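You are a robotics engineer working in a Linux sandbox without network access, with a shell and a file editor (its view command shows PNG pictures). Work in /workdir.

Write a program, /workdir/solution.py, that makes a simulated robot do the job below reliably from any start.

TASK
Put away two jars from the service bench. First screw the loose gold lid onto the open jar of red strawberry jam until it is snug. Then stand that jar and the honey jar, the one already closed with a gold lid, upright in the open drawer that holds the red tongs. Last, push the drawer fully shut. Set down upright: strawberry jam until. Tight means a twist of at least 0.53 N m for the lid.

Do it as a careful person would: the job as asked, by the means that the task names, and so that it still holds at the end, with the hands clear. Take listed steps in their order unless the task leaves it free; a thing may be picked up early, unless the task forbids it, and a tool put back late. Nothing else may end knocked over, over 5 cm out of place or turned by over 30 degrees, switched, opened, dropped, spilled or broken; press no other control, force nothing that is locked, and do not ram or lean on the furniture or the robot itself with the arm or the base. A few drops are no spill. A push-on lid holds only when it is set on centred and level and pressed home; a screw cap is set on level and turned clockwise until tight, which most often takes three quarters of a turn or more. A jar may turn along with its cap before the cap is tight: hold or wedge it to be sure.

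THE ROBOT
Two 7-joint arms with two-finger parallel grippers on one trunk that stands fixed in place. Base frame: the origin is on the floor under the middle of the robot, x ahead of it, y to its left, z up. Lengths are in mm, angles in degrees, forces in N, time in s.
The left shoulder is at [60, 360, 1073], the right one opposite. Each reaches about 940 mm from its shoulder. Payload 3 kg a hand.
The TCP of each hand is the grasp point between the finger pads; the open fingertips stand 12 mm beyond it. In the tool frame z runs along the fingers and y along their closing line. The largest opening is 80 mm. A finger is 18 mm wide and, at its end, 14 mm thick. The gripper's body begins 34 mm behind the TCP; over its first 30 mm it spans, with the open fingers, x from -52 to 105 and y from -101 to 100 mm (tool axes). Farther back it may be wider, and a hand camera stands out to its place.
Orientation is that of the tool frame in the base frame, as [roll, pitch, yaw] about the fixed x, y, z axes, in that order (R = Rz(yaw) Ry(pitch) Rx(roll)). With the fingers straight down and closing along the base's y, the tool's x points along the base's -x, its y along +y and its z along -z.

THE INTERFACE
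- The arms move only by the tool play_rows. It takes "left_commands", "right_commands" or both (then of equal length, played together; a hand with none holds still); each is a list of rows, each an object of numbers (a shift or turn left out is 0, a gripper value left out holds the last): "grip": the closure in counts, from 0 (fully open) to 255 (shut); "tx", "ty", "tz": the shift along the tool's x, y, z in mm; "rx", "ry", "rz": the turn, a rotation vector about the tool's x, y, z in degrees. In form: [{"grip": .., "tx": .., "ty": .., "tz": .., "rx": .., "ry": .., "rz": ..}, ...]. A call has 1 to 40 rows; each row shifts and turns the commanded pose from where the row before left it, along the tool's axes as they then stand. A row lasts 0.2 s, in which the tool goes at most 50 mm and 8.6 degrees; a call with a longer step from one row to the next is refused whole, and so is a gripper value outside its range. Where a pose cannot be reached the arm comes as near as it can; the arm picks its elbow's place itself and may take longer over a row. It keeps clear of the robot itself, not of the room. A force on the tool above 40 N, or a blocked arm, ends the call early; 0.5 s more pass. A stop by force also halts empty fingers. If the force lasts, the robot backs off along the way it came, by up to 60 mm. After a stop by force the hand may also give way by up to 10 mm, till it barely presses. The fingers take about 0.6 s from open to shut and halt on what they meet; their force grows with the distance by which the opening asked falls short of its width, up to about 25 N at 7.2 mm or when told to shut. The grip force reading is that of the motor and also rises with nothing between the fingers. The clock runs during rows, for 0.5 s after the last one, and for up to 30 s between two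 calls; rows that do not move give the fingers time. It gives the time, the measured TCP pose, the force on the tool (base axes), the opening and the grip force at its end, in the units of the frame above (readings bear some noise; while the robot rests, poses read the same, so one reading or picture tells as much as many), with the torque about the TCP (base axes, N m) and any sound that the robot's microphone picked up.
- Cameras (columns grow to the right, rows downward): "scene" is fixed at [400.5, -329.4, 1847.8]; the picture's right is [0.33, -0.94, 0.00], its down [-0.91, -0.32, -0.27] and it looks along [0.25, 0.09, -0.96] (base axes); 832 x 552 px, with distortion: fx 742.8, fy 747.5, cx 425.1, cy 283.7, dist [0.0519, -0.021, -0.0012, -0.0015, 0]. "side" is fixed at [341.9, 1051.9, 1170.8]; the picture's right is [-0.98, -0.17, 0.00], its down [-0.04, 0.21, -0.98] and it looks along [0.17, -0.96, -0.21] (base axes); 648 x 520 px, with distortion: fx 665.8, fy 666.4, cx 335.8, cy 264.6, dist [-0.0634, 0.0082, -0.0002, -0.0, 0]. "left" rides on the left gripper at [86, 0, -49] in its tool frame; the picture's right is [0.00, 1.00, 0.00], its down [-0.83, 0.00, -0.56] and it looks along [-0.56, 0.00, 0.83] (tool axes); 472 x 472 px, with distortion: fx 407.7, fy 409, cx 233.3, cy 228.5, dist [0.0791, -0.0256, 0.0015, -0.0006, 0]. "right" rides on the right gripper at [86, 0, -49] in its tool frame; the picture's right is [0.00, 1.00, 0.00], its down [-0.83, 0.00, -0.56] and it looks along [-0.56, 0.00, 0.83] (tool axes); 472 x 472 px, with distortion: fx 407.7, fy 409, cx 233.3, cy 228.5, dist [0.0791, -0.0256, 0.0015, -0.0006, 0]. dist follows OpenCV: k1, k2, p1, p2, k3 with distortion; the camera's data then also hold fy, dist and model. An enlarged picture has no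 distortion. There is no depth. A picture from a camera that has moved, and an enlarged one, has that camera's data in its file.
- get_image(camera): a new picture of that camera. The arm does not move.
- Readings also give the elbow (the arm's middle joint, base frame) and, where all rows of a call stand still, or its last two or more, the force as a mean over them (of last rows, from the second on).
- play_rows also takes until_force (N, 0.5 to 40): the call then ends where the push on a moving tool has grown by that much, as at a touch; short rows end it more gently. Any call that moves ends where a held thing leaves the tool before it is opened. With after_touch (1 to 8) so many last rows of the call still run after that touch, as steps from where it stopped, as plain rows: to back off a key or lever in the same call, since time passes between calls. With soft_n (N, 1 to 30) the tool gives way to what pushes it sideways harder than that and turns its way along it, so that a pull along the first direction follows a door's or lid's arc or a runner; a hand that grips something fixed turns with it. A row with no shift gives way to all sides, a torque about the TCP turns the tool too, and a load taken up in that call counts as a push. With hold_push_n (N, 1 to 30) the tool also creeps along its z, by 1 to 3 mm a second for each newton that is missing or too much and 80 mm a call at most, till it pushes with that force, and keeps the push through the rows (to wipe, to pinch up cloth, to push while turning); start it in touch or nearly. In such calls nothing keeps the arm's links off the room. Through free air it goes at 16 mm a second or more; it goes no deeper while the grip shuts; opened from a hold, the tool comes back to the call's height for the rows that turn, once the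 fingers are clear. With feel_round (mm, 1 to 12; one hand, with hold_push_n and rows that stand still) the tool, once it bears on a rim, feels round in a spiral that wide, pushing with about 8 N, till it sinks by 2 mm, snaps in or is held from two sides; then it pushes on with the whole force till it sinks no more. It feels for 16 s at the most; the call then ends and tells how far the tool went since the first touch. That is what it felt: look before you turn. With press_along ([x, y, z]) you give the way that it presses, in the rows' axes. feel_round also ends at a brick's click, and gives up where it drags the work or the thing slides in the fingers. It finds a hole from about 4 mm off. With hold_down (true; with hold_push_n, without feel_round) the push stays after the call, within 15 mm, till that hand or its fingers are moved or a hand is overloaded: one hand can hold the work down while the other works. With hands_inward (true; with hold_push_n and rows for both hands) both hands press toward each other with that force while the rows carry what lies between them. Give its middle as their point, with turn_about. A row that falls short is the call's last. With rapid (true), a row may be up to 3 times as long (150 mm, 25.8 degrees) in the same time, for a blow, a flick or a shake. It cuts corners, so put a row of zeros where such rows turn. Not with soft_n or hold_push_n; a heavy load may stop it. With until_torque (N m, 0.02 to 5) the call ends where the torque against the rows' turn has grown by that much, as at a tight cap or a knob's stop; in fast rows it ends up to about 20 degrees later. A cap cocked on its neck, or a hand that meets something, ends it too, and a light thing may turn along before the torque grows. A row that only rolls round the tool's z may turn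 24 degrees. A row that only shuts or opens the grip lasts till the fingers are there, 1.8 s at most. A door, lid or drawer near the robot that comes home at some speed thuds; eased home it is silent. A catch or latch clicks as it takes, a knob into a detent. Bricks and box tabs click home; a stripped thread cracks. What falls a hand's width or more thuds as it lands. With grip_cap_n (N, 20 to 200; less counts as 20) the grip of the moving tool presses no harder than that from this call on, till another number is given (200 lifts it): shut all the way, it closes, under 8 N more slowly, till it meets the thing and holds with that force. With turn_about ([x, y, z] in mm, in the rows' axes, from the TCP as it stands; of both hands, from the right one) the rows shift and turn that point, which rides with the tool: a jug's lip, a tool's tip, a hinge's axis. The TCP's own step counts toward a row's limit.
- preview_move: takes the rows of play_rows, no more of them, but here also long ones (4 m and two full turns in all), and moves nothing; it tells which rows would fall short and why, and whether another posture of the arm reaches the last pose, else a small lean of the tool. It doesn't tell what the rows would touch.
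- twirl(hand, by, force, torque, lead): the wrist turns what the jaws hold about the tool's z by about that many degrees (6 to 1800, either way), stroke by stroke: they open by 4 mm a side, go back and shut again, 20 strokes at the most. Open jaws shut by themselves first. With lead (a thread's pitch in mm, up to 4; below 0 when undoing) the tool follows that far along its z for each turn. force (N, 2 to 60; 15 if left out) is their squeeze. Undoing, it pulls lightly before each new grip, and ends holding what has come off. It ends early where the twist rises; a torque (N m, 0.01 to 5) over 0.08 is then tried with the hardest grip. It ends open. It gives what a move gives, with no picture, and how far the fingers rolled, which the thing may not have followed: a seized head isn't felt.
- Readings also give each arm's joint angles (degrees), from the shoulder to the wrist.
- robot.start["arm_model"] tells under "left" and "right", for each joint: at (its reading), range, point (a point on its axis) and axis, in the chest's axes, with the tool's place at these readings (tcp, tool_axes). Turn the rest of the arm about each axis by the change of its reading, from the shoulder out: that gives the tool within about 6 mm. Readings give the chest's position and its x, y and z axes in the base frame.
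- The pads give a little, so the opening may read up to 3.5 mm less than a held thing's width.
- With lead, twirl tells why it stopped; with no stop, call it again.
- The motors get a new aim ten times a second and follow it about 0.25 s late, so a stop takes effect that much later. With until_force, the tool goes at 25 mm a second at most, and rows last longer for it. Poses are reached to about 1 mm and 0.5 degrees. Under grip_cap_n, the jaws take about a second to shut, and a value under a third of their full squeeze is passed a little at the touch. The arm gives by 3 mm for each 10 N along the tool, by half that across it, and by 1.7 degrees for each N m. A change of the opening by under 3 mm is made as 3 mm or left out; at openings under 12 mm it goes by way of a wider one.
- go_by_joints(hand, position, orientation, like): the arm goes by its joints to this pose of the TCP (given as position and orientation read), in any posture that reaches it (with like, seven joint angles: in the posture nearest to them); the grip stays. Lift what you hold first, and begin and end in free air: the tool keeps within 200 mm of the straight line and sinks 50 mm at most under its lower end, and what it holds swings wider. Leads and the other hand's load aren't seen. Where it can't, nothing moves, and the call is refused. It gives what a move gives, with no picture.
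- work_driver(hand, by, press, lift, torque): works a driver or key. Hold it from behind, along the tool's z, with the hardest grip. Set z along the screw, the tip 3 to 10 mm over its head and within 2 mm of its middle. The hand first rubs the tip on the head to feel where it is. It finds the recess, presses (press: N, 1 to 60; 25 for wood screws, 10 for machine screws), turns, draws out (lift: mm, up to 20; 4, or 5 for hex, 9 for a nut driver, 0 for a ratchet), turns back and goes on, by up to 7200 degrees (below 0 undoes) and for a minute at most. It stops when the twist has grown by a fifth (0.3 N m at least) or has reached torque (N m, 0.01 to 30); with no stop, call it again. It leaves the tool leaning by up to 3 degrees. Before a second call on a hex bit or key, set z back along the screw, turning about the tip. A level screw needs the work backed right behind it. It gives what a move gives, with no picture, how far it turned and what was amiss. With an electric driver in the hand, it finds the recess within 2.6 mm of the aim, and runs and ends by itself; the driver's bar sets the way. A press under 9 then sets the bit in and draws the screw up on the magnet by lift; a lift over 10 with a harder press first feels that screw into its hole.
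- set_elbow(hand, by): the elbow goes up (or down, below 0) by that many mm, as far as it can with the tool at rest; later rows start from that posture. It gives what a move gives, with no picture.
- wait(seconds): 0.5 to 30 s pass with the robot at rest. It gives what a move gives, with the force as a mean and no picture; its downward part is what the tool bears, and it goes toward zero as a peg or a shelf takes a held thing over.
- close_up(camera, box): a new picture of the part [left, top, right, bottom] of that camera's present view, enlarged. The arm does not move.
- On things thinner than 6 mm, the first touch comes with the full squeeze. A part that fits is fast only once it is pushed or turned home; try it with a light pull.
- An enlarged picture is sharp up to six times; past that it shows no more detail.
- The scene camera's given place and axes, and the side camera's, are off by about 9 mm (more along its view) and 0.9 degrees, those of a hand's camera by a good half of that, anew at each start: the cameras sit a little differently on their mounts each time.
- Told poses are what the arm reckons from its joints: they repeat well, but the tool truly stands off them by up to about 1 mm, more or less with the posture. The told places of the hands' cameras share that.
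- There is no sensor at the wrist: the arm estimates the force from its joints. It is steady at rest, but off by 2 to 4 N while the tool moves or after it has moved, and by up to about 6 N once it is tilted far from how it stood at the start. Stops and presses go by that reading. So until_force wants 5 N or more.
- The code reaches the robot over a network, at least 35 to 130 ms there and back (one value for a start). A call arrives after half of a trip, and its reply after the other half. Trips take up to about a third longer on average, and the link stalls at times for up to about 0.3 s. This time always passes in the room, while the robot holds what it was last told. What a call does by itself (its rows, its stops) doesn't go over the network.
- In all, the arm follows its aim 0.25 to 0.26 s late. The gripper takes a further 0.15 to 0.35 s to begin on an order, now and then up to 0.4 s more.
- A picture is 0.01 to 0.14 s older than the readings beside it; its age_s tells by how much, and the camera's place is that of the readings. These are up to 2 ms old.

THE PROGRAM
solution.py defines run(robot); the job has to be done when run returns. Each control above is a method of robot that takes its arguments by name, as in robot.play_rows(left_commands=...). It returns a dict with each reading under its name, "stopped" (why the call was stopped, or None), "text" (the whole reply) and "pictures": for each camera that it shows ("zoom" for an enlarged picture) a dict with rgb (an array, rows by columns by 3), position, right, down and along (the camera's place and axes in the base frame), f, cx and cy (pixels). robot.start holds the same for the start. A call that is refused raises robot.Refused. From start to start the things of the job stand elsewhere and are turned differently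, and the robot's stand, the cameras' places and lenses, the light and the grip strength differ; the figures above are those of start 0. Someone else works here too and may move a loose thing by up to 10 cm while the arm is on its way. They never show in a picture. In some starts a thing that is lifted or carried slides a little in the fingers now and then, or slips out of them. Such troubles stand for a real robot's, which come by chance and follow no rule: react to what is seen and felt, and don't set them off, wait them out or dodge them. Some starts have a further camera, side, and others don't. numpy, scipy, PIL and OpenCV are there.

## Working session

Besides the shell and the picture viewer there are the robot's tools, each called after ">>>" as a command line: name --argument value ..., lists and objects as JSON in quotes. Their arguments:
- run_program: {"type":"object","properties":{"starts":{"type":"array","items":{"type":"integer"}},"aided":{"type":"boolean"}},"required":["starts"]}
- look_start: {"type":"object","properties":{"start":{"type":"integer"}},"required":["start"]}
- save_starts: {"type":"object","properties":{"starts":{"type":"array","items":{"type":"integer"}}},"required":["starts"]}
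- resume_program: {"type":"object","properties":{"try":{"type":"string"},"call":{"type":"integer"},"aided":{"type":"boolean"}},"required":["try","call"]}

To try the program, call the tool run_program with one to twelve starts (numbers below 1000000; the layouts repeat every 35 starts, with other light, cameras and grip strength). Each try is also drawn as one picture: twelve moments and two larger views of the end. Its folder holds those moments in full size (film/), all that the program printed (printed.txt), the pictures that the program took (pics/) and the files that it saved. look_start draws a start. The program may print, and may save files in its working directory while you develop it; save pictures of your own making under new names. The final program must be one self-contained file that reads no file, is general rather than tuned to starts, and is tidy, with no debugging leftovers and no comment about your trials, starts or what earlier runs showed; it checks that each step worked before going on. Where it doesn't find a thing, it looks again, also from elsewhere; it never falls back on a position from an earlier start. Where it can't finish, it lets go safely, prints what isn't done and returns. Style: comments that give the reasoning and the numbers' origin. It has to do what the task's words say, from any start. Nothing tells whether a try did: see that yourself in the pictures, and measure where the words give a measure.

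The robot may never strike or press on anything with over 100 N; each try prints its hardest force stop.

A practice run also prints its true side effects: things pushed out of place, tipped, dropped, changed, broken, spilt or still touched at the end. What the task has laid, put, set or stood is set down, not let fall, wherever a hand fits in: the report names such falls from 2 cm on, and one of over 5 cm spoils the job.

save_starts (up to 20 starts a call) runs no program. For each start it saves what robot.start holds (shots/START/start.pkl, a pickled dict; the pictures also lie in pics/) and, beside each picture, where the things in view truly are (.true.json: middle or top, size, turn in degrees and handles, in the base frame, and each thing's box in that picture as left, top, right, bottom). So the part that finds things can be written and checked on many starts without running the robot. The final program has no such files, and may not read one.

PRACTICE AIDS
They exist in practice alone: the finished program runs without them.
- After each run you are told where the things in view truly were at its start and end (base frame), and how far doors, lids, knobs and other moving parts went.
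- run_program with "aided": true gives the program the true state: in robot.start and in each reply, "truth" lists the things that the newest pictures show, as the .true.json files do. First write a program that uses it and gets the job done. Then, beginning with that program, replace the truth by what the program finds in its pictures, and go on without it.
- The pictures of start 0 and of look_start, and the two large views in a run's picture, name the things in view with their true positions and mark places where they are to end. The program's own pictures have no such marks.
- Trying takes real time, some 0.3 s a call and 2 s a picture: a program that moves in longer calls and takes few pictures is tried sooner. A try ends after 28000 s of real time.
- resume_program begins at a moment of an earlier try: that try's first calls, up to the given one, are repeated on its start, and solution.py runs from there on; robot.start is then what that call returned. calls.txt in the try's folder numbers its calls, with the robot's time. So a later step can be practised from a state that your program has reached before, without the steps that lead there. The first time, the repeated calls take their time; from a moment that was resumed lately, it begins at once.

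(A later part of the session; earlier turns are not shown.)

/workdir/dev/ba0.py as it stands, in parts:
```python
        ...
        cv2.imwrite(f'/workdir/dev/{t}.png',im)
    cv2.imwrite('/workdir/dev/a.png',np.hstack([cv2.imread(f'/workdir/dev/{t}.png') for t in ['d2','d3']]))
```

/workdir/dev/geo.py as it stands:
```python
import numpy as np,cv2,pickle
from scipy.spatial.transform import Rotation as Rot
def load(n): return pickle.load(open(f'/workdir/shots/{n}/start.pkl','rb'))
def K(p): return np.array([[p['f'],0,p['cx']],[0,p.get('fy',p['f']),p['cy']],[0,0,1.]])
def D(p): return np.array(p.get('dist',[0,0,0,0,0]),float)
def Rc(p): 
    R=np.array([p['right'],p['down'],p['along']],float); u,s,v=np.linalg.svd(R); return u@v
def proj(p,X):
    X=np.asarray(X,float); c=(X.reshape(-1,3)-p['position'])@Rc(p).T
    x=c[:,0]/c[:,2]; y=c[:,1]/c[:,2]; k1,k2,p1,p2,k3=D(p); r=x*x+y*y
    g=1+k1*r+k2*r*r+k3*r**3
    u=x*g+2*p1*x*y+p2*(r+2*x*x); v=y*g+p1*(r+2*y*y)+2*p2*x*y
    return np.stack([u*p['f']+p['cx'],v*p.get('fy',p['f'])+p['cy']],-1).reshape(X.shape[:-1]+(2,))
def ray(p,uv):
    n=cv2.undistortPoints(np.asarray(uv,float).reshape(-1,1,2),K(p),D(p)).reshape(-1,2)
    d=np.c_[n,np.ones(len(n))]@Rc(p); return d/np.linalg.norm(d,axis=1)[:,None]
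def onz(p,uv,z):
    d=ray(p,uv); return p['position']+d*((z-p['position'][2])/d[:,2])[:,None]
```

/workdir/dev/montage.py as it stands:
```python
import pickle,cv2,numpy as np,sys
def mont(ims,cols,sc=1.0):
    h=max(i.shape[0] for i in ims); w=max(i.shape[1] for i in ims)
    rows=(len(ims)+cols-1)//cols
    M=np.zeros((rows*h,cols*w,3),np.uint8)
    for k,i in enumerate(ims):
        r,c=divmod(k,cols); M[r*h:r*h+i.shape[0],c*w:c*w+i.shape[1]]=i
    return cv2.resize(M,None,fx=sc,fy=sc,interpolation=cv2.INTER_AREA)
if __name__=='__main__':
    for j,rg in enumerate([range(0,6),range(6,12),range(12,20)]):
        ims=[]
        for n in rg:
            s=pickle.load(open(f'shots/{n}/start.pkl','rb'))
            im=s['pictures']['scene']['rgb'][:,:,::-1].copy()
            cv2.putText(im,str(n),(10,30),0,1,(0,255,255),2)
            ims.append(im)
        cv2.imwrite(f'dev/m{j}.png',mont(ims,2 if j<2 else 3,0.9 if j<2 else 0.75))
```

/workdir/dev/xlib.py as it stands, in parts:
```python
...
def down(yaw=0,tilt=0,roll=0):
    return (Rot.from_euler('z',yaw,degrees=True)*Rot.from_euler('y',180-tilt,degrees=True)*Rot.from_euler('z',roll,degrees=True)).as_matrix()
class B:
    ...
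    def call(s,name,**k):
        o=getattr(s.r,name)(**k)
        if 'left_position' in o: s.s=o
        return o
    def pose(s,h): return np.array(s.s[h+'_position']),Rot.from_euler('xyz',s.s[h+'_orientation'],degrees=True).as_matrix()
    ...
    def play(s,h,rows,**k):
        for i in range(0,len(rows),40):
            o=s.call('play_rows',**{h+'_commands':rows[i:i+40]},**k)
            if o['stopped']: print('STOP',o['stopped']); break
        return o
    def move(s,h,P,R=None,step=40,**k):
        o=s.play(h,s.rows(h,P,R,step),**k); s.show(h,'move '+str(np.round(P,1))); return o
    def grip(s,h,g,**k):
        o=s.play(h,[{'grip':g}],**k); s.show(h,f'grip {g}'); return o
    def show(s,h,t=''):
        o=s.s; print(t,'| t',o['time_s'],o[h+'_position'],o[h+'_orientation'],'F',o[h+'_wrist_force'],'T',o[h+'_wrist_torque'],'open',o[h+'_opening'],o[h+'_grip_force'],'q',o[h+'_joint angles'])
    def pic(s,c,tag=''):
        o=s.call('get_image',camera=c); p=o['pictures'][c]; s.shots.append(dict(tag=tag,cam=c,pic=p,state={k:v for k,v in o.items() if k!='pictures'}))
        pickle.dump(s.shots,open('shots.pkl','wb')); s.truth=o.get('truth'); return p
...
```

```bash
cd /workdir; cat >> dev/xlib.py <<'E'
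def rodr(a,t):
    K=np.array([[0,-a[2],a[1]],[a[2],0,-a[0]],[-a[1],a[0],0]]); return np.eye(3)+np.sin(t)*K+(1-np.cos(t))*K@K
class Kin:
    def __init__(s,start,h):
        m=start['arm_model'][h]; c=np.array(start['chest position'])
        s.at=np.array(m['at']); s.lo,s.hi=np.array(m['range']).T; s.pt=np.array(m['point'])+c; s.ax=np.array(m['axis']); s.ax/=np.linalg.norm(s.ax,axis=1)[:,None]
        s.tcp=np.array(m['tcp'])+c; s.R=Rot.from_matrix(np.array(m['tool_axes']).T).as_matrix()
    def fk(s,q):
        R=np.eye(3); t=np.zeros(3); P=[];A=[]
        for p,a,d in zip(s.pt,s.ax,np.radians(q-s.at)):
            P.append(R@p+t); A.append(R@a); r=rodr(a,d); t=t+R@(p-r@p); R=R@r
        return R@s.tcp+t,R@s.R,np.array(P),np.array(A)
    def ik(s,P,R,q,n=60,m=6,pull=0.05):
        q=np.array(q,float); mid=(s.lo+s.hi)/2; half=(s.hi-s.lo)/2
        for i in range(n):
            p,r,Ps,A=s.fk(q); e=np.r_[(P-p)/300,Rot.from_matrix(R@r.T).as_rotvec()]
            J=np.r_[np.cross(A,p-Ps).T/300,A.T]; Ji=J.T@np.linalg.inv(J@J.T+0.002*np.eye(6))
            d=Ji@e
            if i<n-12:
                u=(q-mid)/half; d+=(np.eye(7)-np.linalg.pinv(J)@J)@(-pull*10*u**5/np.radians(half)*2)
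            d*=min(1,0.3/(np.abs(d).max()+1e-9)); q=np.clip(q+np.degrees(d),s.lo+m,s.hi-m)
        p,r,Ps,A=s.fk(q); return q,np.linalg.norm(P-p)+300*Rot.from_matrix(R@r.T).magnitude(),Ps
E
python3 - <<'E'
import sys; sys.path.insert(0,'/workdir/dev')
from geo import *
from xlib import *
np.set_printoptions(suppress=True,precision=0,linewidth=200)
s=load(1); KL=Kin(s,'left'); KR=Kin(s,'right')
print(KR.fk(np.array([11.1,21.7,3.7,100.1,-1.6,58.7,15.6]))[:2], KR.fk(np.array([23.1,22.9,22.8,99.0,9.2,77.9,42.2]))[:2])
for J in [(400,0,1050),(430,-60,1050),(450,0,1100),(400,-60,1100)]:
  for yaw in [0,-20,-40,-60,-90]:
    q,e,Ps=KL.ik(np.array(J,float),down(yaw,90),KL.at,n=100)
    print(J,yaw,q,round(e,1),'margin',np.min(np.minimum(q-KL.lo,KL.hi-q)).round(),'elbow',Ps[3],'wrist',Ps[5])
print('push')
for K,h in((KL,'L'),(KR,'R')):
 for P,t in [((373,77,695),20),((373,77,695),40),((373,77,695),60),((613,77,695),60),((273,77,695),20),((513,77,695),60),((613,277,695),60),((763,-173,695),60)]:
    q,e,Ps=K.ik(np.array(P,float),down(0,t),K.at,n=100)
    print(h,P,t,q,round(e,1),'margin',np.min(np.minimum(q-K.lo,K.hi-q)).round(),'elbow',Ps[3],'wrist',Ps[5])
E
```

```text
(array([ 689., -199.,  996.]), array([[-1.,  0., -0.],
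       [ 0.,  1., -0.],
       [ 0., -0., -1.]])) (array([450.,  78., 998.]), array([[-1., -0., -0.],
       [-0.,  1., -0.],
       [ 0., -0., -1.]]))
(400, 0, 1050) 0 [-24. -93. 101. 156.  36.  -1.  66.] 11.5 margin 6.0 elbow [-193.  156. 1041.] wrist [ 192.   80. 1014.]
(400, 0, 1050) -20 [-35. -80. 100. 163.  23. -27.  70.] 117.4 margin 6.0 elbow [-151.  114. 1115.] wrist [ 229.  151. 1019.]
(400, 0, 1050) -40 [ 46.   5.  12. 168.  17. -27.  -1.] 485.4 margin 6.0 elbow [ 125.  269. 1380.] wrist [ 186.  158. 1008.]
(400, 0, 1050) -60 [133. -82. -98. 168. -10. -27. -80.] 306.6 margin 6.0 elbow [ 334.  535. 1106.] wrist [ 211.  169. 1034.]
(400, 0, 1050) -90 [  75.   -9.  -47.  152.  111.   69. -151.] 0.0 margin 22.0 elbow [ 120.  370. 1394.] wrist [ 357.  207. 1127.]
(430, -60, 1050) 0 [-33. -93.  95. 145.  17.   2.  80.] 7.9 margin 6.0 elbow [-159.  119. 1048.] wrist [ 222.   26. 1035.]
(430, -60, 1050) -20 [-42. -80. 101. 150.  26. -27.  64.] 71.9 margin 6.0 elbow [-118.   90. 1114.] wrist [ 261.   86. 1011.]
(430, -60, 1050) -40 [ 52.  10.   8. 165.  20. -27.  -3.] 534.7 margin 6.0 elbow [ 135.  247. 1370.] wrist [186. 141. 995.]
(430, -60, 1050) -60 [144. -82. -97. 158.  -8. -27. -79.] 326.4 margin 6.0 elbow [ 363.  477. 1106.] wrist [ 231.  114. 1034.]
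(430, -60, 1050) -90 [  61.    2.  -28.  142.  118.   72. -148.] 0.0 margin 32.0 elbow [ 135.  304. 1386.] wrist [ 384.  147. 1125.]
(450, 0, 1100) 0 [-37. -88.  98. 147.  61.  -7.  34.] 0.0 margin 11.0 elbow [-143.  104. 1074.] wrist [ 243.   49. 1027.]
(450, 0, 1100) -20 [-44. -71.  92. 159.  14. -27.  64.] 159.9 margin 6.0 elbow [ -99.   93. 1173.] wrist [ 273.  150. 1060.]
(450, 0, 1100) -40 [ 34.  -0.  12. 168.   7. -27.  -1.] 461.8 margin 6.0 elbow [ 116.  301. 1389.] wrist [ 228.  184. 1031.]
(450, 0, 1100) -60 [131. -72. -90. 161.  -7. -27. -69.] 238.9 margin 6.0 elbow [ 319.  532. 1172.] wrist [ 263.  158. 1067.]
(450, 0, 1100) -90 [  69.   -9.  -43.  144.  106.   69. -142.] 0.0 margin 30.0 elbow [ 117.  369. 1394.] wrist [ 396.  207. 1169.]
(400, -60, 1100) 0 [-27. -90.  88. 148.  10.   5.  79.] 0.0 margin 9.0 elbow [-183.  141. 1075.] wrist [ 193.   26. 1083.]
(400, -60, 1100) -20 [-34. -73.  95. 153.  28. -27.  54.] 37.8 margin 6.0 elbow [-145.  121. 1160.] wrist [ 229.   78. 1048.]
(400, -60, 1100) -40 [ 24.   2.  41. 165.  26. -27.  -7.] 470.7 margin 6.0 elbow [ 107.  280. 1386.] wrist [ 169.  122. 1032.]
(400, -60, 1100) -60 [143. -62. -90. 163.  -4. -27. -60.] 362.5 margin 6.0 elbow [ 331.  463. 1222.] wrist [ 207.  129. 1059.]
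(400, -60, 1100) -90 [  72.  -10.  -34.  145.  117.   62. -146.] 0.0 margin 29.0 elbow [ 109.  362. 1396.] wrist [ 350.  147. 1173.]
push
L (373, 77, 695) 20 [ -39.   80.   61.  143. -128.   72.  113.] 3.7 margin 6.0 elbow [ 353.  503. 1088.] wrist [335. 158. 902.]
L (373, 77, 695) 40 [-73. -64. 141. 150.  12. -27.  78.] 28.4 margin 6.0 elbow [  18.   47. 1155.] wrist [225. 163. 842.]
L (373, 77, 695) 60 [-53. -84. 144. 144.  47. -24.  73.] 0.0 margin 9.0 elbow [ -97.   76. 1040.] wrist [181. 161. 776.]
L (613, 77, 695) 60 [ -31.   84.   56.  118. -158.   73.  113.] 71.9 margin 6.0 elbow [ 369.  466. 1061.] wrist [455. 155. 837.]
L (273, 77, 695) 20 [-80. -45. 147. 158.  -9. -24.  84.] 0.0 margin 9.0 elbow [  58.   83. 1246.] wrist [194. 165. 887.]
L (513, 77, 695) 60 [ -34.   84.   54.  134. -158.   86.  113.] 115.2 margin 6.0 elbow [ 363.  482. 1058.] wrist [356. 154. 842.]
L (613, 277, 695) 60 [ -58.   76.   51.  129. -158.   57.  113.] 151.3 margin 6.0 elbow [ 283.  598. 1096.] wrist [451. 352. 840.]
L (763, -173, 695) 60 [ 46.  93. -43.  16. -28.  30.  92.] 268.6 margin 6.0 elbow [316. 173. 996.] wrist [598. -98. 958.]
R (373, 77, 695) 20 [ 94.  51. -27. 125.  41.   2.  36.] 0.0 margin 35.0 elbow [  76.  -65. 1213.] wrist [236.  25. 865.]
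R (373, 77, 695) 40 [ -14.   93.   67.  128. -145.   97.  113.] 82.5 margin 6.0 elbow [ 383. -360. 1024.] wrist [288.  -2. 894.]
R (373, 77, 695) 60 [  -7.   93.   61.  128. -158.  111.  113.] 109.1 margin 6.0 elbow [ 380. -327. 1017.] wrist [240.   3. 856.]
R (613, 77, 695) 60 [  -9.   93.   61.   99. -158.   78.  113.] 19.4 margin 6.0 elbow [ 382. -340. 1019.] wrist [452.  -3. 831.]
R (273, 77, 695) 20 [109.  49. -29. 133.  45.   2.  45.] 0.0 margin 35.0 elbow [   4.  -76. 1224.] wrist [143.  15. 868.]
R (513, 77, 695) 60 [ -11.   93.   62.  114. -158.   92.  113.] 47.2 margin 6.0 elbow [ 382. -351. 1017.] wrist [359.  -1. 840.]
R (613, 277, 695) 60 [ 65.  93. -32.  32. -42.  38. 106.] 59.1 margin 6.0 elbow [231. -96. 987.] wrist [450. 202. 853.]
R (763, -173, 695) 60 [ 49.  84. -37.  93.  19. -27.  38.] 78.4 margin 6.0 elbow [ 308. -150. 1042.] wrist [ 547. -228.  739.]
```

```bash
cd /workdir; python3 - <<'E'
import sys; sys.path.insert(0,'/workdir/dev')
from geo import *
from xlib import *
np.set_printoptions(suppress=True,precision=0,linewidth=200)
s=load(1); KL=Kin(s,'left'); KR=Kin(s,'right')
for J in [(480,0,1140),(520,0,1140),(560,0,1140),(520,0,1060),(420,0,1040)]:
  for yaw in [-70,-90,-110]:
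   for seed in [(20,10,0,110,90,90,-100),(20,10,0,110,-90,90,90),(-20,-60,90,140,0,30,80)]:
    q,e,Ps=KL.ik(np.array(J,float),down(yaw,90),seed,n=100)
    if e<1: print(J,yaw,q,round(e,1),'margin',np.min(np.minimum(q-KL.lo,KL.hi-q)).round(),'elbow',Ps[3],'wrist',Ps[5])
E
```

```text
(480, 0, 1140) -70 [  34.  -13.   -2.  144.  129.   53. -144.] 0.0 margin 30.0 elbow [  68.  359. 1399.] wrist [ 361.  177. 1212.]
(480, 0, 1140) -70 [ 125.  -93.  -87.  132. -147.    8.   57.] 0.0 margin 6.0 elbow [ 308.  573. 1064.] wrist [ 478.  220. 1092.]
(480, 0, 1140) -90 [  27.   -6.   -3.  138.  106.   73. -134.] 0.0 margin 36.0 elbow [ 104.  343. 1396.] wrist [ 417.  207. 1202.]
(480, 0, 1140) -110 [  17.    4.    1.  126.   89.   91. -130.] 0.0 margin 48.0 elbow [ 159.  327. 1382.] wrist [ 488.  217. 1197.]
(520, 0, 1140) -70 [  30.   -8.   -2.  138.  126.   55. -142.] 0.0 margin 36.0 elbow [  96.  342. 1397.] wrist [ 399.  176. 1210.]
(520, 0, 1140) -70 [ 128.  -92.  -88.  125. -139.    4.   49.] 0.0 margin 7.0 elbow [ 319.  559. 1067.] wrist [ 512.  217. 1083.]
(520, 0, 1140) -70 [-52.  70.  88. 144. -28. -26. -48.] 0.0 margin 7.0 elbow [ 308.  544. 1180.] wrist [ 388.  172. 1081.]
(520, 0, 1140) -90 [  21.   -0.   -0.  131.  104.   74. -133.] 0.0 margin 43.0 elbow [ 135.  331. 1390.] wrist [ 456.  207. 1200.]
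(520, 0, 1140) -90 [ -62.   48.   98.  131.   76.   32. -133.] 0.0 margin 43.0 elbow [ 239.  521. 1293.] wrist [ 456.  207. 1200.]
(520, 0, 1140) -110 [  14.   10.    3.  119.   88.   92. -129.] 0.0 margin 55.0 elbow [ 191.  323. 1370.] wrist [ 526.  218. 1195.]
(520, 0, 1140) -110 [ -53.   40.   83.  121.   60.   61. -121.] 0.0 margin 53.0 elbow [ 252.  480. 1308.] wrist [ 520.  220. 1186.]
(560, 0, 1140) -70 [  25.   -2.    1.  132.  124.   57. -140.] 0.0 margin 40.0 elbow [ 125.  328. 1391.] wrist [ 437.  175. 1208.]
(560, 0, 1140) -70 [ 131.  -89.  -90.  118. -129.   -1.   39.] 0.0 margin 10.0 elbow [ 330.  544. 1076.] wrist [ 542.  214. 1072.]
(560, 0, 1140) -90 [  16.    5.    3.  124.  103.   75. -131.] 0.0 margin 50.0 elbow [ 166.  324. 1380.] wrist [ 494.  207. 1198.]
(560, 0, 1140) -110 [  11.   16.    5.  111.   86.   92. -126.] 0.0 margin 63.0 elbow [ 222.  321. 1354.] wrist [ 564.  219. 1192.]
(520, 0, 1060) -70 [  23.    1.    4.  140.  130.   63. -152.] 0.0 margin 34.0 elbow [ 140.  319. 1387.] wrist [ 410.  180. 1138.]
(520, 0, 1060) -90 [  15.    8.    6.  132.  106.   76. -143.] 0.0 margin 42.0 elbow [ 180.  319. 1374.] wrist [ 467.  207. 1130.]
(520, 0, 1060) -110 [  11.   18.    6.  119.   87.   91. -137.] 0.0 margin 55.0 elbow [ 229.  317. 1349.] wrist [ 535.  215. 1124.]
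(420, 0, 1040) -70 [  35.   -9.   -1.  155.  139.   63. -159.] 0.0 margin 19.0 elbow [  89.  342. 1398.] wrist [ 320.  184. 1122.]
(420, 0, 1040) -90 [  25.   -2.    1.  149.  112.   76. -149.] 0.0 margin 25.0 elbow [ 124.  329. 1392.] wrist [ 375.  207. 1116.]
(420, 0, 1040) -90 [ 130.  -79. -110.  134. -113.  -22.   15.] 0.0 margin 11.0 elbow [ 324.  551. 1104.] wrist [443. 207. 955.]
(420, 0, 1040) -90 [ -49.   78.   70.  135. -111.  -23.   14.] 0.0 margin 10.0 elbow [ 324.  549. 1108.] wrist [441. 207. 955.]
(420, 0, 1040) -110 [  18.    7.    3.  138.   91.   89. -145.] 0.0 margin 36.0 elbow [ 173.  319. 1377.] wrist [ 443.  212. 1112.]
```

```bash
cd /workdir; cat dev/xlib.py > solution.py; cat >> solution.py <<'E'
def tr(b):
    print('   TRUTH',[(t['name'][:5],t['centre'],t['yaw'],t['tilt'],t['foot_top_z']) for t in b.truth if t['name'][:3] in('str','lid') and t['centre'][1]<100])
def run(robot):
    b=B(robot); H='right'
    b.move('left',[380,420,1250])
    b.move(H,[615,-60,1000],down(100)); b.move(H,[615,-60,915],step=20)
    b.grip(H,255); b.grip(H,0)
    b.move(H,[615,-60,1000],down(100))
    b.move(H,[615,-60,1000],down(195));  b.move(H,[615,-60,915],step=20); b.grip(H,255)
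    b.move(H,[615,-60,1080]); 
    b.move(H,[690,-199,1080],down(190)); b.pic(H,'j190')
    b.move(H,[690,-199,1080],down(100)); b.pic(H,'j100')
    b.move(H,[690,-199,1080],down(10)); b.pic(H,'j10')
    b.move(H,[690,-199,1080],down(-80)); b.pic(H,'j-80')
    b.move(H,[690,-199,1080],down(55));b.move(H,[690,-199,1080],down(190))
    b.move(H,[690,-199,1025]); b.move(H,[690,-199,1022]); b.move(H,[690,-199,1000],until_force=6,step=2)
    for i in range(3):
        o=b.play(H,[{'rz':10}]*9,hold_push_n=15,until_torque=0.5); b.show(H,'turn'); b.pic(H,'t'); tr(b)
        if o['stopped']: break
    p,R=b.pose(H)
    b.move(H,p+[0,0,30],step=10); b.pic(H,'lift'); tr(b)
    b.move(H,p+[0,0,190],down(0)); b.move(H,[540,0,1200],down(90)); b.move(H,[540,0,1200],down(180)); b.pic(H,'air'); tr(b)
    o=b.call('go_by_joints',hand='left',position=[540,150,1130],orientation=Rot.from_matrix(down(-90,90)).as_euler('xyz',degrees=True).tolist(),like=[0,0,0,126,100,78,-132]); print(o['text'])
    b.pic('left','h0')
    b.move('left',[540,60,1130],down(-90,90),step=20); b.pic('left','h1')
    b.move('left',[540,6,1130],down(-90,90),step=5,until_force=8); b.pic('left','h2'); b.pic('side','h2')
    b.call('close_up',camera='side',box=[100,0,330,230]); b.call('close_up',camera='scene',box=[330,0,520,190])
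    b.grip('left',255); b.show(H); b.pic(H,'held'); tr(b)
    for i in range(24):
        o=b.play(H,[{'rz':2.5}]*4+[{}]*2); print(i,b.s['right_orientation'],b.s['right_wrist_torque'],b.s['left_wrist_torque'],b.s['right_wrist_force'],b.s['left_wrist_force'],[l for l in o['text'].split('\n') if 'sound' in l or 'hear' in l])
        if i%2: b.pic(H,'tight'); tr(b)
        if o['stopped']: break
    print(o['text'])
E
```

```text
(no output)
```

>>> run_program --starts '[1]' --aided true

```text
start 1: the program ran to its end; ended at 93 s after 65 calls; force stops 0; side effects: spare jam is still touched; spare jam/cap is still touched; picture: runs/004_start1/film.png
truly, at the start (base frame, mm): strawberry jam jar middle [690.0, -199.0, 951.0], turned -80.0 degrees; honey jar middle [712.0, 185.0, 948.0], turned -131.0 degrees; second left service bench drawer middle [679.0, 77.0, 626.0], slid to 240.0 (shut 0.0, open 655.0); lid middle [712.0, 185.0, 992.0], turned -131.0 degrees; lid middle [615.0, -60.0, 907.0], turned -90.0 degrees; toast rack middle [850.0, 170.0, 960.0], turned -90.0 degrees
truly, at the end (base frame, mm): strawberry jam jar middle [551.0, 18.0, 1137.0], turned 158.0 degrees; honey jar middle [712.0, 185.0, 948.0], turned -131.0 degrees; second left service bench drawer middle [679.0, 77.0, 626.0], slid to 240.0 (shut 0.0, open 655.0); lid middle [552.0, 29.0, 1183.0], turned -127.0 degrees; lid middle [712.0, 185.0, 992.0], turned -131.0 degrees; toast rack middle [850.0, 170.0, 960.0], turned -90.0 degrees
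truly, parts that move: second left service bench drawer slides from 0 (shut) to 655 (open) mm: 240 at the start, 240 to 240 on the way, 240 at the end; top left service bench drawer slides from 0 (shut) to 655 (open) mm: 0 at the start, 0 to 0 on the way, 0 at the end; sandwich press switch turns from -7 (shut) to 7 (open) degrees: -7 at the start, -7 to -7 on the way, -7 at the end; sandwich press lid turns from 0 (shut) to 100 (open) degrees: -0 at the start, -0 to -0 on the way, -0 at the end
, -3.4] [-6.1, 5.3, -3.1] []
5 [-179.8, -0.4, -58.3] [-0.11, 0.12, 1.18] [-0.56, -0.28, -0.96] [3.4, -1.5, -3.1] [-4.9, 4.4, -4.2] []
   TRUTH [('straw', [539.0, 3.0, 1142.0], 154.0, 1, [1090.0, 1194.0]), ('lid', [538.0, 3.0, 1190.0], -131.0, 1, [1183.0, 1198.0])]
6 [-179.8, -0.4, -69.2] [-0.22, 0.23, 0.89] [-0.91, -0.49, -0.56] [6.6, -5.2, -0.9] [-7.6, 8.8, -4.0] []
7 [-179.8, -0.4, -79.4] [-0.26, 0.21, 0.89] [-1.03, -0.48, -0.36] [4.4, -8.1, -1.5] [-6.3, 10.5, -4.0] []
   TRUTH [('straw', [540.0, 7.0, 1142.0], 154.0, 2, [1089.0, 1195.0]), ('lid', [540.0, 9.0, 1190.0], -131.0, 2, [1182.0, 1198.0])]
8 [180.0, -0.5, -90.1] [-0.18, 0.13, 0.65] [-1.14, -0.08, -0.29] [0.9, -8.7, -1.7] [-3.3, 11.3, -3.1] []
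9 [-179.9, -0.4, -99.3] [-0.28, 0.21, 1.0] [-1.46, -0.06, -0.73] [-3.5, -14.4, -0.6] [0.4, 15.4, -2.8] []
   TRUTH [('straw', [543.0, 13.0, 1142.0], 151.0, 3, [1089.0, 1196.0]), ('lid', [544.0, 15.0, 1190.0], -133.0, 3, [1181.0, 1199.0])]
10 [-179.9, -0.7, -109.9] [-0.28, 0.22, 0.66] [-1.47, 0.42, -0.17] [-8.3, -16.0, 1.2] [6.4, 20.3, -3.1] []
11 [-179.8, -0.6, -120.5] [-0.21, 0.2, 0.13] [-1.63, 0.86, 0.46] [-15.7, -18.3, -0.2] [12.7, 18.5, -3.4] []
   TRUTH [('straw', [550.0, 18.0, 1141.0], 154.0, 4, [1087.0, 1196.0]), ('lid', [552.0, 20.0, 1189.0], -131.0, 4, [1180.0, 1199.0])]
STOP stopped in row 6 (right hand): the held thing left the tool; the commanded pose is now the measured one
12 [-179.7, -0.6, -129.7] [-0.24, 0.17, -0.06] [-0.27, -0.15, 0.52] [-0.4, 0.1, 2.0] [-1.7, 5.2, -2.8] []
time_s: 92.8
left_position: [550.0, 20.1, 1122.2]
left_orientation: [-60.2, 87.1, -148.2]
left_wrist_force: [-1.7, 5.2, -2.8]
left_mean force: [17.79, 19.6, -6.9]
left_wrist_torque: [-0.27, -0.15, 0.52]
left_opening: 71.0
left_grip_force: 38.6
left_joint angles: [11.9, 4.1, 5.8, 129.1, 104.6, 76.5, -132.7]
left_elbow: [160.1, 329.9, 1382.0]
right_position: [536.7, -5.2, 1206.8]
right_orientation: [-179.7, -0.6, -129.7]
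right_wrist_force: [-0.4, 0.1, 2.0]
right_mean force: [-19.82, -16.49, 5.24]
right_wrist_torque: [-0.24, 0.17, -0.06]
right_opening: 0.0
right_grip_force: 27.1
right_joint angles: [28.0, 6.4, 9.5, 90.5, -1.5, 83.7, -12.7]
right_elbow: [156.0, -294.1, 1377.9]
right joints allow a turn about the tool's z of: [130.0, -190.0]
chest position: [0.1, -0.1, 1072.9]
chest axes: [[1.0, 0.0, -0.0001], [0.0, 1.0, 0.0], [0.0001, 0.0, 1.0]]
head pan, tilt: [1.1, 51.3]
stopped in row 6 (right hand): the held thing left the tool; the commanded pose is now the measured one
```

```bash
cd /workdir; d=$(ls -d runs/* | tail -1); echo $d; cut -c1-260 $d/printed.txt | grep -v '^chest\|^\[{'
```

```text
runs/004_start1
move [ 380  420 1250] | t 2.0 [380.1, 419.8, 1249.8] [-179.8, 0.1, 179.9] F [1.6, -2.0, -1.1] T [0.27, 0.05, -0.08] open 80.0 0.0 q [0.3, -41.4, -7.2, 129.6, -4.6, 91.4, -5.3]
move [ 615  -60 1000] | t 5.2 [615.0, -59.9, 1001.1] [179.9, -0.2, -79.7] F [0.1, 0.6, -0.7] T [-0.07, 0.04, -0.05] open 80.0 0.2 q [17.1, 18.5, 12.4, 104.8, -4.8, 57.3, -68.8]
move [615 -60 915] | t 6.7 [614.5, -59.9, 914.7] [-180.0, -0.2, -79.9] F [0.4, 0.8, 0.5] T [-0.09, -0.01, -0.13] open 80.0 0.0 q [17.6, 25.2, 11.7, 108.5, -7.0, 47.0, -67.1]
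grip 255 | t 8.4 [614.5, -59.9, 914.6] [179.9, -0.2, -79.9] F [0.4, 0.8, 0.3] T [-0.08, 0.0, -0.14] open 60.2 38.8 q [17.6, 25.2, 11.7, 108.6, -7.0, 47.0, -67.1]
grip 0 | t 9.5 [614.5, -59.9, 914.6] [179.9, -0.2, -79.9] F [0.5, 0.7, 0.4] T [-0.07, 0.01, -0.15] open 80.0 0.1 q [17.6, 25.2, 11.7, 108.6, -7.0, 47.0, -67.1]
move [ 615  -60 1000] | t 10.7 [614.5, -60.7, 1000.1] [-179.8, 0.4, -79.9] F [-0.3, -0.3, -0.3] T [-0.09, -0.08, 0.04] open 80.0 0.1 q [16.4, 18.2, 13.1, 105.5, -4.5, 56.5, -68.9]
move [ 615  -60 1000] | t 13.6 [615.5, -59.8, 999.7] [179.9, 0.0, 15.2] F [1.2, 0.9, 0.0] T [-0.04, 0.13, 0.0] open 80.0 0.0 q [5.1, 19.9, 25.7, 104.8, -10.2, 57.5, -160.2]
move [615 -60 915] | t 15.2 [614.9, -60.0, 916.0] [179.9, 0.0, 15.0] F [1.8, 0.6, 0.6] T [-0.04, 0.11, 0.0] open 80.0 0.1 q [8.1, 26.4, 22.0, 108.3, -13.2, 47.8, -158.0]
grip 255 | t 16.9 [614.9, -60.0, 915.7] [179.9, 0.0, 15.0] F [0.5, 1.2, 0.1] T [-0.14, 0.02, 0.01] open 59.5 39.1 q [8.1, 26.5, 22.0, 108.3, -13.2, 47.7, -158.0]
move [ 615  -60 1080] | t 18.4 [614.8, -59.9, 1080.6] [179.8, 0.0, 15.0] F [0.6, 0.7, 0.2] T [-0.21, 0.01, 0.01] open 59.5 38.5 q [5.6, 15.4, 25.5, 98.5, -7.2, 67.7, -161.9]
move [ 690 -199 1080] | t 19.9 [690.2, -199.3, 1079.2] [179.7, 0.2, 9.8] F [0.9, 1.0, 0.7] T [-0.16, 0.14, 0.01] open 59.5 38.6 q [-2.8, 18.9, 20.0, 93.2, -7.1, 69.4, -171.1]
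move [ 690 -199 1080] | t 22.9 [690.1, -199.0, 1080.5] [-179.9, 0.5, -79.5] F [0.2, 1.0, -0.3] T [-0.13, -0.02, -0.06] open 59.5 39.0 q [5.1, 17.8, 10.5, 93.6, -2.9, 68.7, -84.3]
move [ 690 -199 1080] | t 25.9 [690.2, -199.1, 1079.7] [180.0, -0.2, -170.2] F [2.0, -0.6, 0.2] T [-0.14, 0.16, -0.03] open 59.5 39.3 q [13.4, 17.8, 1.1, 93.3, -0.3, 69.1, 4.8]
move [ 690 -199 1080] | t 29.0 [690.2, -199.1, 1080.6] [-180.0, -0.1, 100.1] F [1.1, 0.7, -0.2] T [-0.17, 0.07, -0.02] open 59.5 39.0 q [21.3, 17.8, -8.1, 93.5, 2.7, 68.9, 92.5]
move [ 690 -199 1080] | t 33.0 [690.0, -198.9, 1080.4] [-179.8, -0.3, -125.1] F [1.0, 0.2, -0.9] T [-0.19, 0.16, -0.03] open 59.5 39.0 q [8.6, 17.8, 6.7, 93.4, -2.5, 69.0, -39.0]
move [ 690 -199 1080] | t 37.0 [690.0, -199.1, 1080.9] [179.8, -0.3, 9.8] F [1.3, 1.8, -0.5] T [-0.2, 0.21, -0.12] open 59.5 38.8 q [-4.6, 18.6, 22.0, 93.7, -7.6, 68.9, -170.7]
move [ 690 -199 1025] | t 37.9 [689.9, -198.8, 1024.1] [179.8, -0.1, 10.2] F [0.9, 0.3, 2.4] T [-0.08, 0.09, -0.07] open 59.5 38.7 q [-2.4, 21.0, 19.1, 98.5, -7.8, 61.8, -171.0]
move [ 690 -199 1022] | t 38.7 [690.2, -198.8, 1022.3] [179.8, 0.0, 10.2] F [1.6, 1.7, 0.7] T [-0.22, 0.13, -0.01] open 59.5 39.0 q [-2.4, 21.1, 19.1, 98.6, -7.9, 61.6, -170.9]
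STOP stopped in row 8 (right hand): the force on the tool changed by as much as was asked; the commanded pose now lies on the row's line, as far along as the tool got
move [ 690 -199 1000] | t 40.8 [690.3, -198.9, 1011.2] [179.8, 0.0, 10.2] F [0.8, 1.5, 1.6] T [-0.22, 0.09, 0.1] open 59.5 38.8 q [-2.4, 21.8, 19.0, 99.3, -8.2, 60.3, -170.7]
turn | t 43.1 [691.2, -198.5, 1009.7] [-179.7, -0.2, -79.6] F [1.9, 0.0, 14.1] T [-0.16, 0.61, 0.12] open 59.5 38.9 q [7.7, 21.0, 7.6, 99.5, -3.4, 59.4, -83.8]
   TRUTH [('straw', [691.0, -198.0, 951.0], -84.0, 0, [900.0, 1003.0]), ('lid', [691.0, -198.0, 1002.0], 176.0, 0, [994.0, 1009.0])]
turn | t 45.5 [691.5, -197.4, 1008.6] [179.9, 0.6, -169.9] F [0.1, 1.4, 14.6] T [-0.05, 0.09, 0.1] open 59.5 38.6 q [17.5, 20.9, -3.5, 99.7, 1.6, 58.8, 3.3]
   TRUTH [('straw', [692.0, -197.0, 951.0], -87.0, 0, [900.0, 1003.0]), ('lid', [692.0, -197.0, 1001.0], 86.0, 0, [994.0, 1008.0])]
turn | t 47.9 [691.9, -198.7, 1007.8] [179.4, -0.1, 100.2] F [-0.1, 0.4, 15.1] T [-0.36, 0.17, 0.15] open 59.5 38.8 q [27.6, 21.6, -15.0, 99.6, 6.4, 59.0, 90.1]
   TRUTH [('straw', [692.0, -199.0, 951.0], -103.0, 0, [900.0, 1003.0]), ('lid', [692.0, -199.0, 1000.0], -4.0, 0, [993.0, 1007.0])]
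move [ 691.9 -198.7 1037.8] | t 49.1 [690.3, -198.4, 1029.4] [-180.0, -0.1, 100.2] F [0.8, -0.2, -3.9] T [0.0, 0.05, 0.07] open 59.5 38.4 q [27.6, 20.3, -15.1, 98.0, 6.0, 62.3, 90.4]
   TRUTH [('straw', [690.0, -199.0, 973.0], -103.0, 1, [921.0, 1025.0]), ('lid', [690.0, -199.0, 1021.0], -3.0, 1, [1014.0, 1029.0])]
move [ 691.9 -198.7 1197.8] | t 51.8 [692.4, -199.0, 1196.3] [-179.8, 0.2, 179.8] F [0.8, 1.0, -6.7] T [-0.21, 0.08, -0.03] open 59.5 38.4 q [19.5, 17.8, -6.4, 76.4, 1.8, 85.8, 13.5]
move [ 540    0 1200] | t 54.9 [539.1, 0.1, 1201.3] [179.9, 0.3, -90.2] F [0.1, 0.4, -4.5] T [-0.15, -0.11, 0.09] open 59.5 38.4 q [28.0, 6.8, 9.5, 90.9, -0.8, 82.2, -52.3]
move [ 540    0 1200] | t 57.8 [540.7, -0.2, 1199.8] [180.0, 0.0, -0.1] F [0.5, 1.3, -5.2] T [-0.24, 0.15, -0.04] open 59.5 38.1 q [23.6, 7.3, 14.3, 90.6, -1.8, 82.4, -141.9]
   TRUTH [('straw', [540.0, 1.0, 1143.0], 158.0, 1, [1091.0, 1196.0]), ('lid', [540.0, 0.0, 1192.0], -103.0, 1, [1184.0, 1199.0])]
<frozen runpy>:88: UserWarning: Gimbal lock detected. Setting third angle to zero since it is not possible to uniquely determine all angles.
time_s: 61.7
left_position: [540.1, 150.1, 1129.9]
left_orientation: [128.5, 90.0, 38.5]
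left_wrist_force: [-3.4, 2.2, -3.6]
left_wrist_torque: [-0.4, -0.19, 0.56]
left_opening: 80.0
left_grip_force: 0.1
left_joint angles: [3.4, -0.9, -3.0, 133.7, 90.2, 89.6, -132.8]
left_elbow: [138.1, 359.9, 1389.9]
right_position: [540.9, -0.2, 1199.9]
right_orientation: [180.0, 0.1, 0.4]
right_wrist_force: [1.0, 0.9, -4.5]
right_wrist_torque: [-0.14, 0.07, 0.06]
right_opening: 59.2
right_grip_force: 38.1
right_joint angles: [23.5, 7.3, 14.3, 90.6, -1.8, 82.4, -142.4]
right_elbow: [160.9, -294.0, 1376.0]
head pan, tilt: [1.1, 51.3]
move [ 540   60 1130] | t 63.3 [540.0, 59.7, 1129.7] [-17.0, 90.0, -107.2] F [-1.7, 2.8, -3.2] T [-0.42, -0.03, 0.15] open 80.0 0.0 q [9.5, 0.8, 3.2, 131.6, 98.6, 80.6, -133.1]
move [ 540    6 1130] | t 66.1 [540.5, 6.4, 1130.0] [5.9, 90.0, -84.2] F [-2.6, 3.0, -2.6] T [-0.35, -0.09, 0.26] open 80.0 0.1 q [12.9, 3.1, 6.6, 128.5, 102.9, 75.3, -133.4]
grip 255 | t 67.8 [540.7, 6.2, 1130.0] [152.9, 90.0, 62.9] F [-3.2, 3.2, -2.4] T [-0.32, -0.15, 0.36] open 70.4 39.0 q [12.9, 3.2, 6.7, 128.4, 103.0, 75.2, -133.4]
 | t 67.8 [540.7, -0.1, 1199.5] [180.0, 0.1, 0.4] F [1.5, 1.8, -4.2] T [-0.2, 0.1, 0.07] open 59.2 37.6 q [23.5, 7.3, 14.3, 90.6, -1.8, 82.4, -142.4]
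   TRUTH [('straw', [540.0, 1.0, 1143.0], 159.0, 1, [1090.0, 1196.0]), ('lid', [540.0, 0.0, 1191.0], -102.0, 1, [1184.0, 1199.0])]
0 [179.9, -0.1, -9.3] [-0.31, 0.4, 0.64] [-0.53, -0.35, -0.17] [0.2, 1.6, -6.5] [-1.4, 2.6, -2.4] []
1 [180.0, -0.2, -18.6] [-0.06, 0.21, 0.92] [-0.45, -0.23, -0.42] [-0.4, 0.1, -7.4] [-1.5, 3.0, -1.8] []
   TRUTH [('straw', [540.0, 1.0, 1143.0], 158.0, 1, [1091.0, 1196.0]), ('lid', [540.0, 0.0, 1191.0], -121.0, 1, [1183.0, 1199.0])]
2 [-179.8, -0.4, -28.1] [-0.28, 0.13, 1.27] [-0.4, -0.11, -0.93] [0.6, 0.9, -6.2] [-1.3, 2.6, -1.3] []
3 [-179.8, -0.2, -39.7] [-0.14, 0.17, 0.67] [-0.47, -0.18, -0.27] [2.5, 0.3, -3.8] [-3.2, 3.1, -2.9] []
   TRUTH [('straw', [540.0, 2.0, 1143.0], 158.0, 1, [1090.0, 1195.0]), ('lid', [539.0, 1.0, 1191.0], -127.0, 1, [1183.0, 1198.0])]
4 [-179.8, -0.4, -49.1] [-0.25, 0.2, 0.99] [-0.57, -0.42, -0.49] [4.8, -2.1, -3.4] [-6.1, 5.3, -3.1] []
5 [-179.8, -0.4, -58.3] [-0.11, 0.12, 1.18] [-0.56, -0.28, -0.96] [3.4, -1.5, -3.1] [-4.9, 4.4, -4.2] []
   TRUTH [('straw', [539.0, 3.0, 1142.0], 154.0, 1, [1090.0, 1194.0]), ('lid', [538.0, 3.0, 1190.0], -131.0, 1, [1183.0, 1198.0])]
6 [-179.8, -0.4, -69.2] [-0.22, 0.23, 0.89] [-0.91, -0.49, -0.56] [6.6, -5.2, -0.9] [-7.6, 8.8, -4.0] []
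7 [-179.8, -0.4, -79.4] [-0.26, 0.21, 0.89] [-1.03, -0.48, -0.36] [4.4, -8.1, -1.5] [-6.3, 10.5, -4.0] []
   TRUTH [('straw', [540.0, 7.0, 1142.0], 154.0, 2, [1089.0, 1195.0]), ('lid', [540.0, 9.0, 1190.0], -131.0, 2, [1182.0, 1198.0])]
8 [180.0, -0.5, -90.1] [-0.18, 0.13, 0.65] [-1.14, -0.08, -0.29] [0.9, -8.7, -1.7] [-3.3, 11.3, -3.1] []
9 [-179.9, -0.4, -99.3] [-0.28, 0.21, 1.0] [-1.46, -0.06, -0.73] [-3.5, -14.4, -0.6] [0.4, 15.4, -2.8] []
   TRUTH [('straw', [543.0, 13.0, 1142.0], 151.0, 3, [1089.0, 1196.0]), ('lid', [544.0, 15.0, 1190.0], -133.0, 3, [1181.0, 1199.0])]
10 [-179.9, -0.7, -109.9] [-0.28, 0.22, 0.66] [-1.47, 0.42, -0.17] [-8.3, -16.0, 1.2] [6.4, 20.3, -3.1] []
11 [-179.8, -0.6, -120.5] [-0.21, 0.2, 0.13] [-1.63, 0.86, 0.46] [-15.7, -18.3, -0.2] [12.7, 18.5, -3.4] []
   TRUTH [('straw', [550.0, 18.0, 1141.0], 154.0, 4, [1087.0, 1196.0]), ('lid', [552.0, 20.0, 1189.0], -131.0, 4, [1180.0, 1199.0])]
STOP stopped in row 6 (right hand): the held thing left the tool; the commanded pose is now the measured one
12 [-179.7, -0.6, -129.7] [-0.24, 0.17, -0.06] [-0.27, -0.15, 0.52] [-0.4, 0.1, 2.0] [-1.7, 5.2, -2.8] []
time_s: 92.8
left_position: [550.0, 20.1, 1122.2]
left_orientation: [-60.2, 87.1, -148.2]
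left_wrist_force: [-1.7, 5.2, -2.8]
left_mean force: [17.79, 19.6, -6.9]
left_wrist_torque: [-0.27, -0.15, 0.52]
left_opening: 71.0
left_grip_force: 38.6
left_joint angles: [11.9, 4.1, 5.8, 129.1, 104.6, 76.5, -132.7]
left_elbow: [160.1, 329.9, 1382.0]
right_position: [536.7, -5.2, 1206.8]
right_orientation: [-179.7, -0.6, -129.7]
right_wrist_force: [-0.4, 0.1, 2.0]
right_mean force: [-19.82, -16.49, 5.24]
right_wrist_torque: [-0.24, 0.17, -0.06]
right_opening: 0.0
right_grip_force: 27.1
right_joint angles: [28.0, 6.4, 9.5, 90.5, -1.5, 83.7, -12.7]
right_elbow: [156.0, -294.1, 1377.9]
right joints allow a turn about the tool's z of: [130.0, -190.0]
head pan, tilt: [1.1, 51.3]
stopped in row 6 (right hand): the held thing left the tool; the commanded pose is now the measured one
```

```bash
cd /workdir; python3 - <<'E'
import sys,glob; sys.path.insert(0,'/workdir/dev')
from geo import *
from montage import mont
S=pickle.load(open('runs/004_start1/shots.pkl','rb'))
ims=[]
for s in S:
    if s['tag'] in('j190','j100','j10','j-80','lift','h1','h2','held') and s['cam']!='side':
        im=s['pic']['rgb'][:,:,::-1].copy(); cv2.putText(im,s['tag'],(5,20),0,.6,(0,255,255),2); ims.append(im)
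z=sorted(glob.glob('runs/004_start1/pics/*zoom*.png')); print(z)
A=mont(ims,4,0.9)
Z=[cv2.imread(f) for f in z]; print([i.shape for i in Z])
Z=np.hstack([cv2.resize(i,(A.shape[1]//2,A.shape[1]//2)) for i in Z])
cv2.imwrite('dev/a.png',np.vstack([A[:,:Z.shape[1]],Z]))
E
```

```text
['runs/004_start1/pics/053_zoom.png', 'runs/004_start1/pics/054_zoom.png']
[(520, 648, 3), (550, 832, 3)]
```

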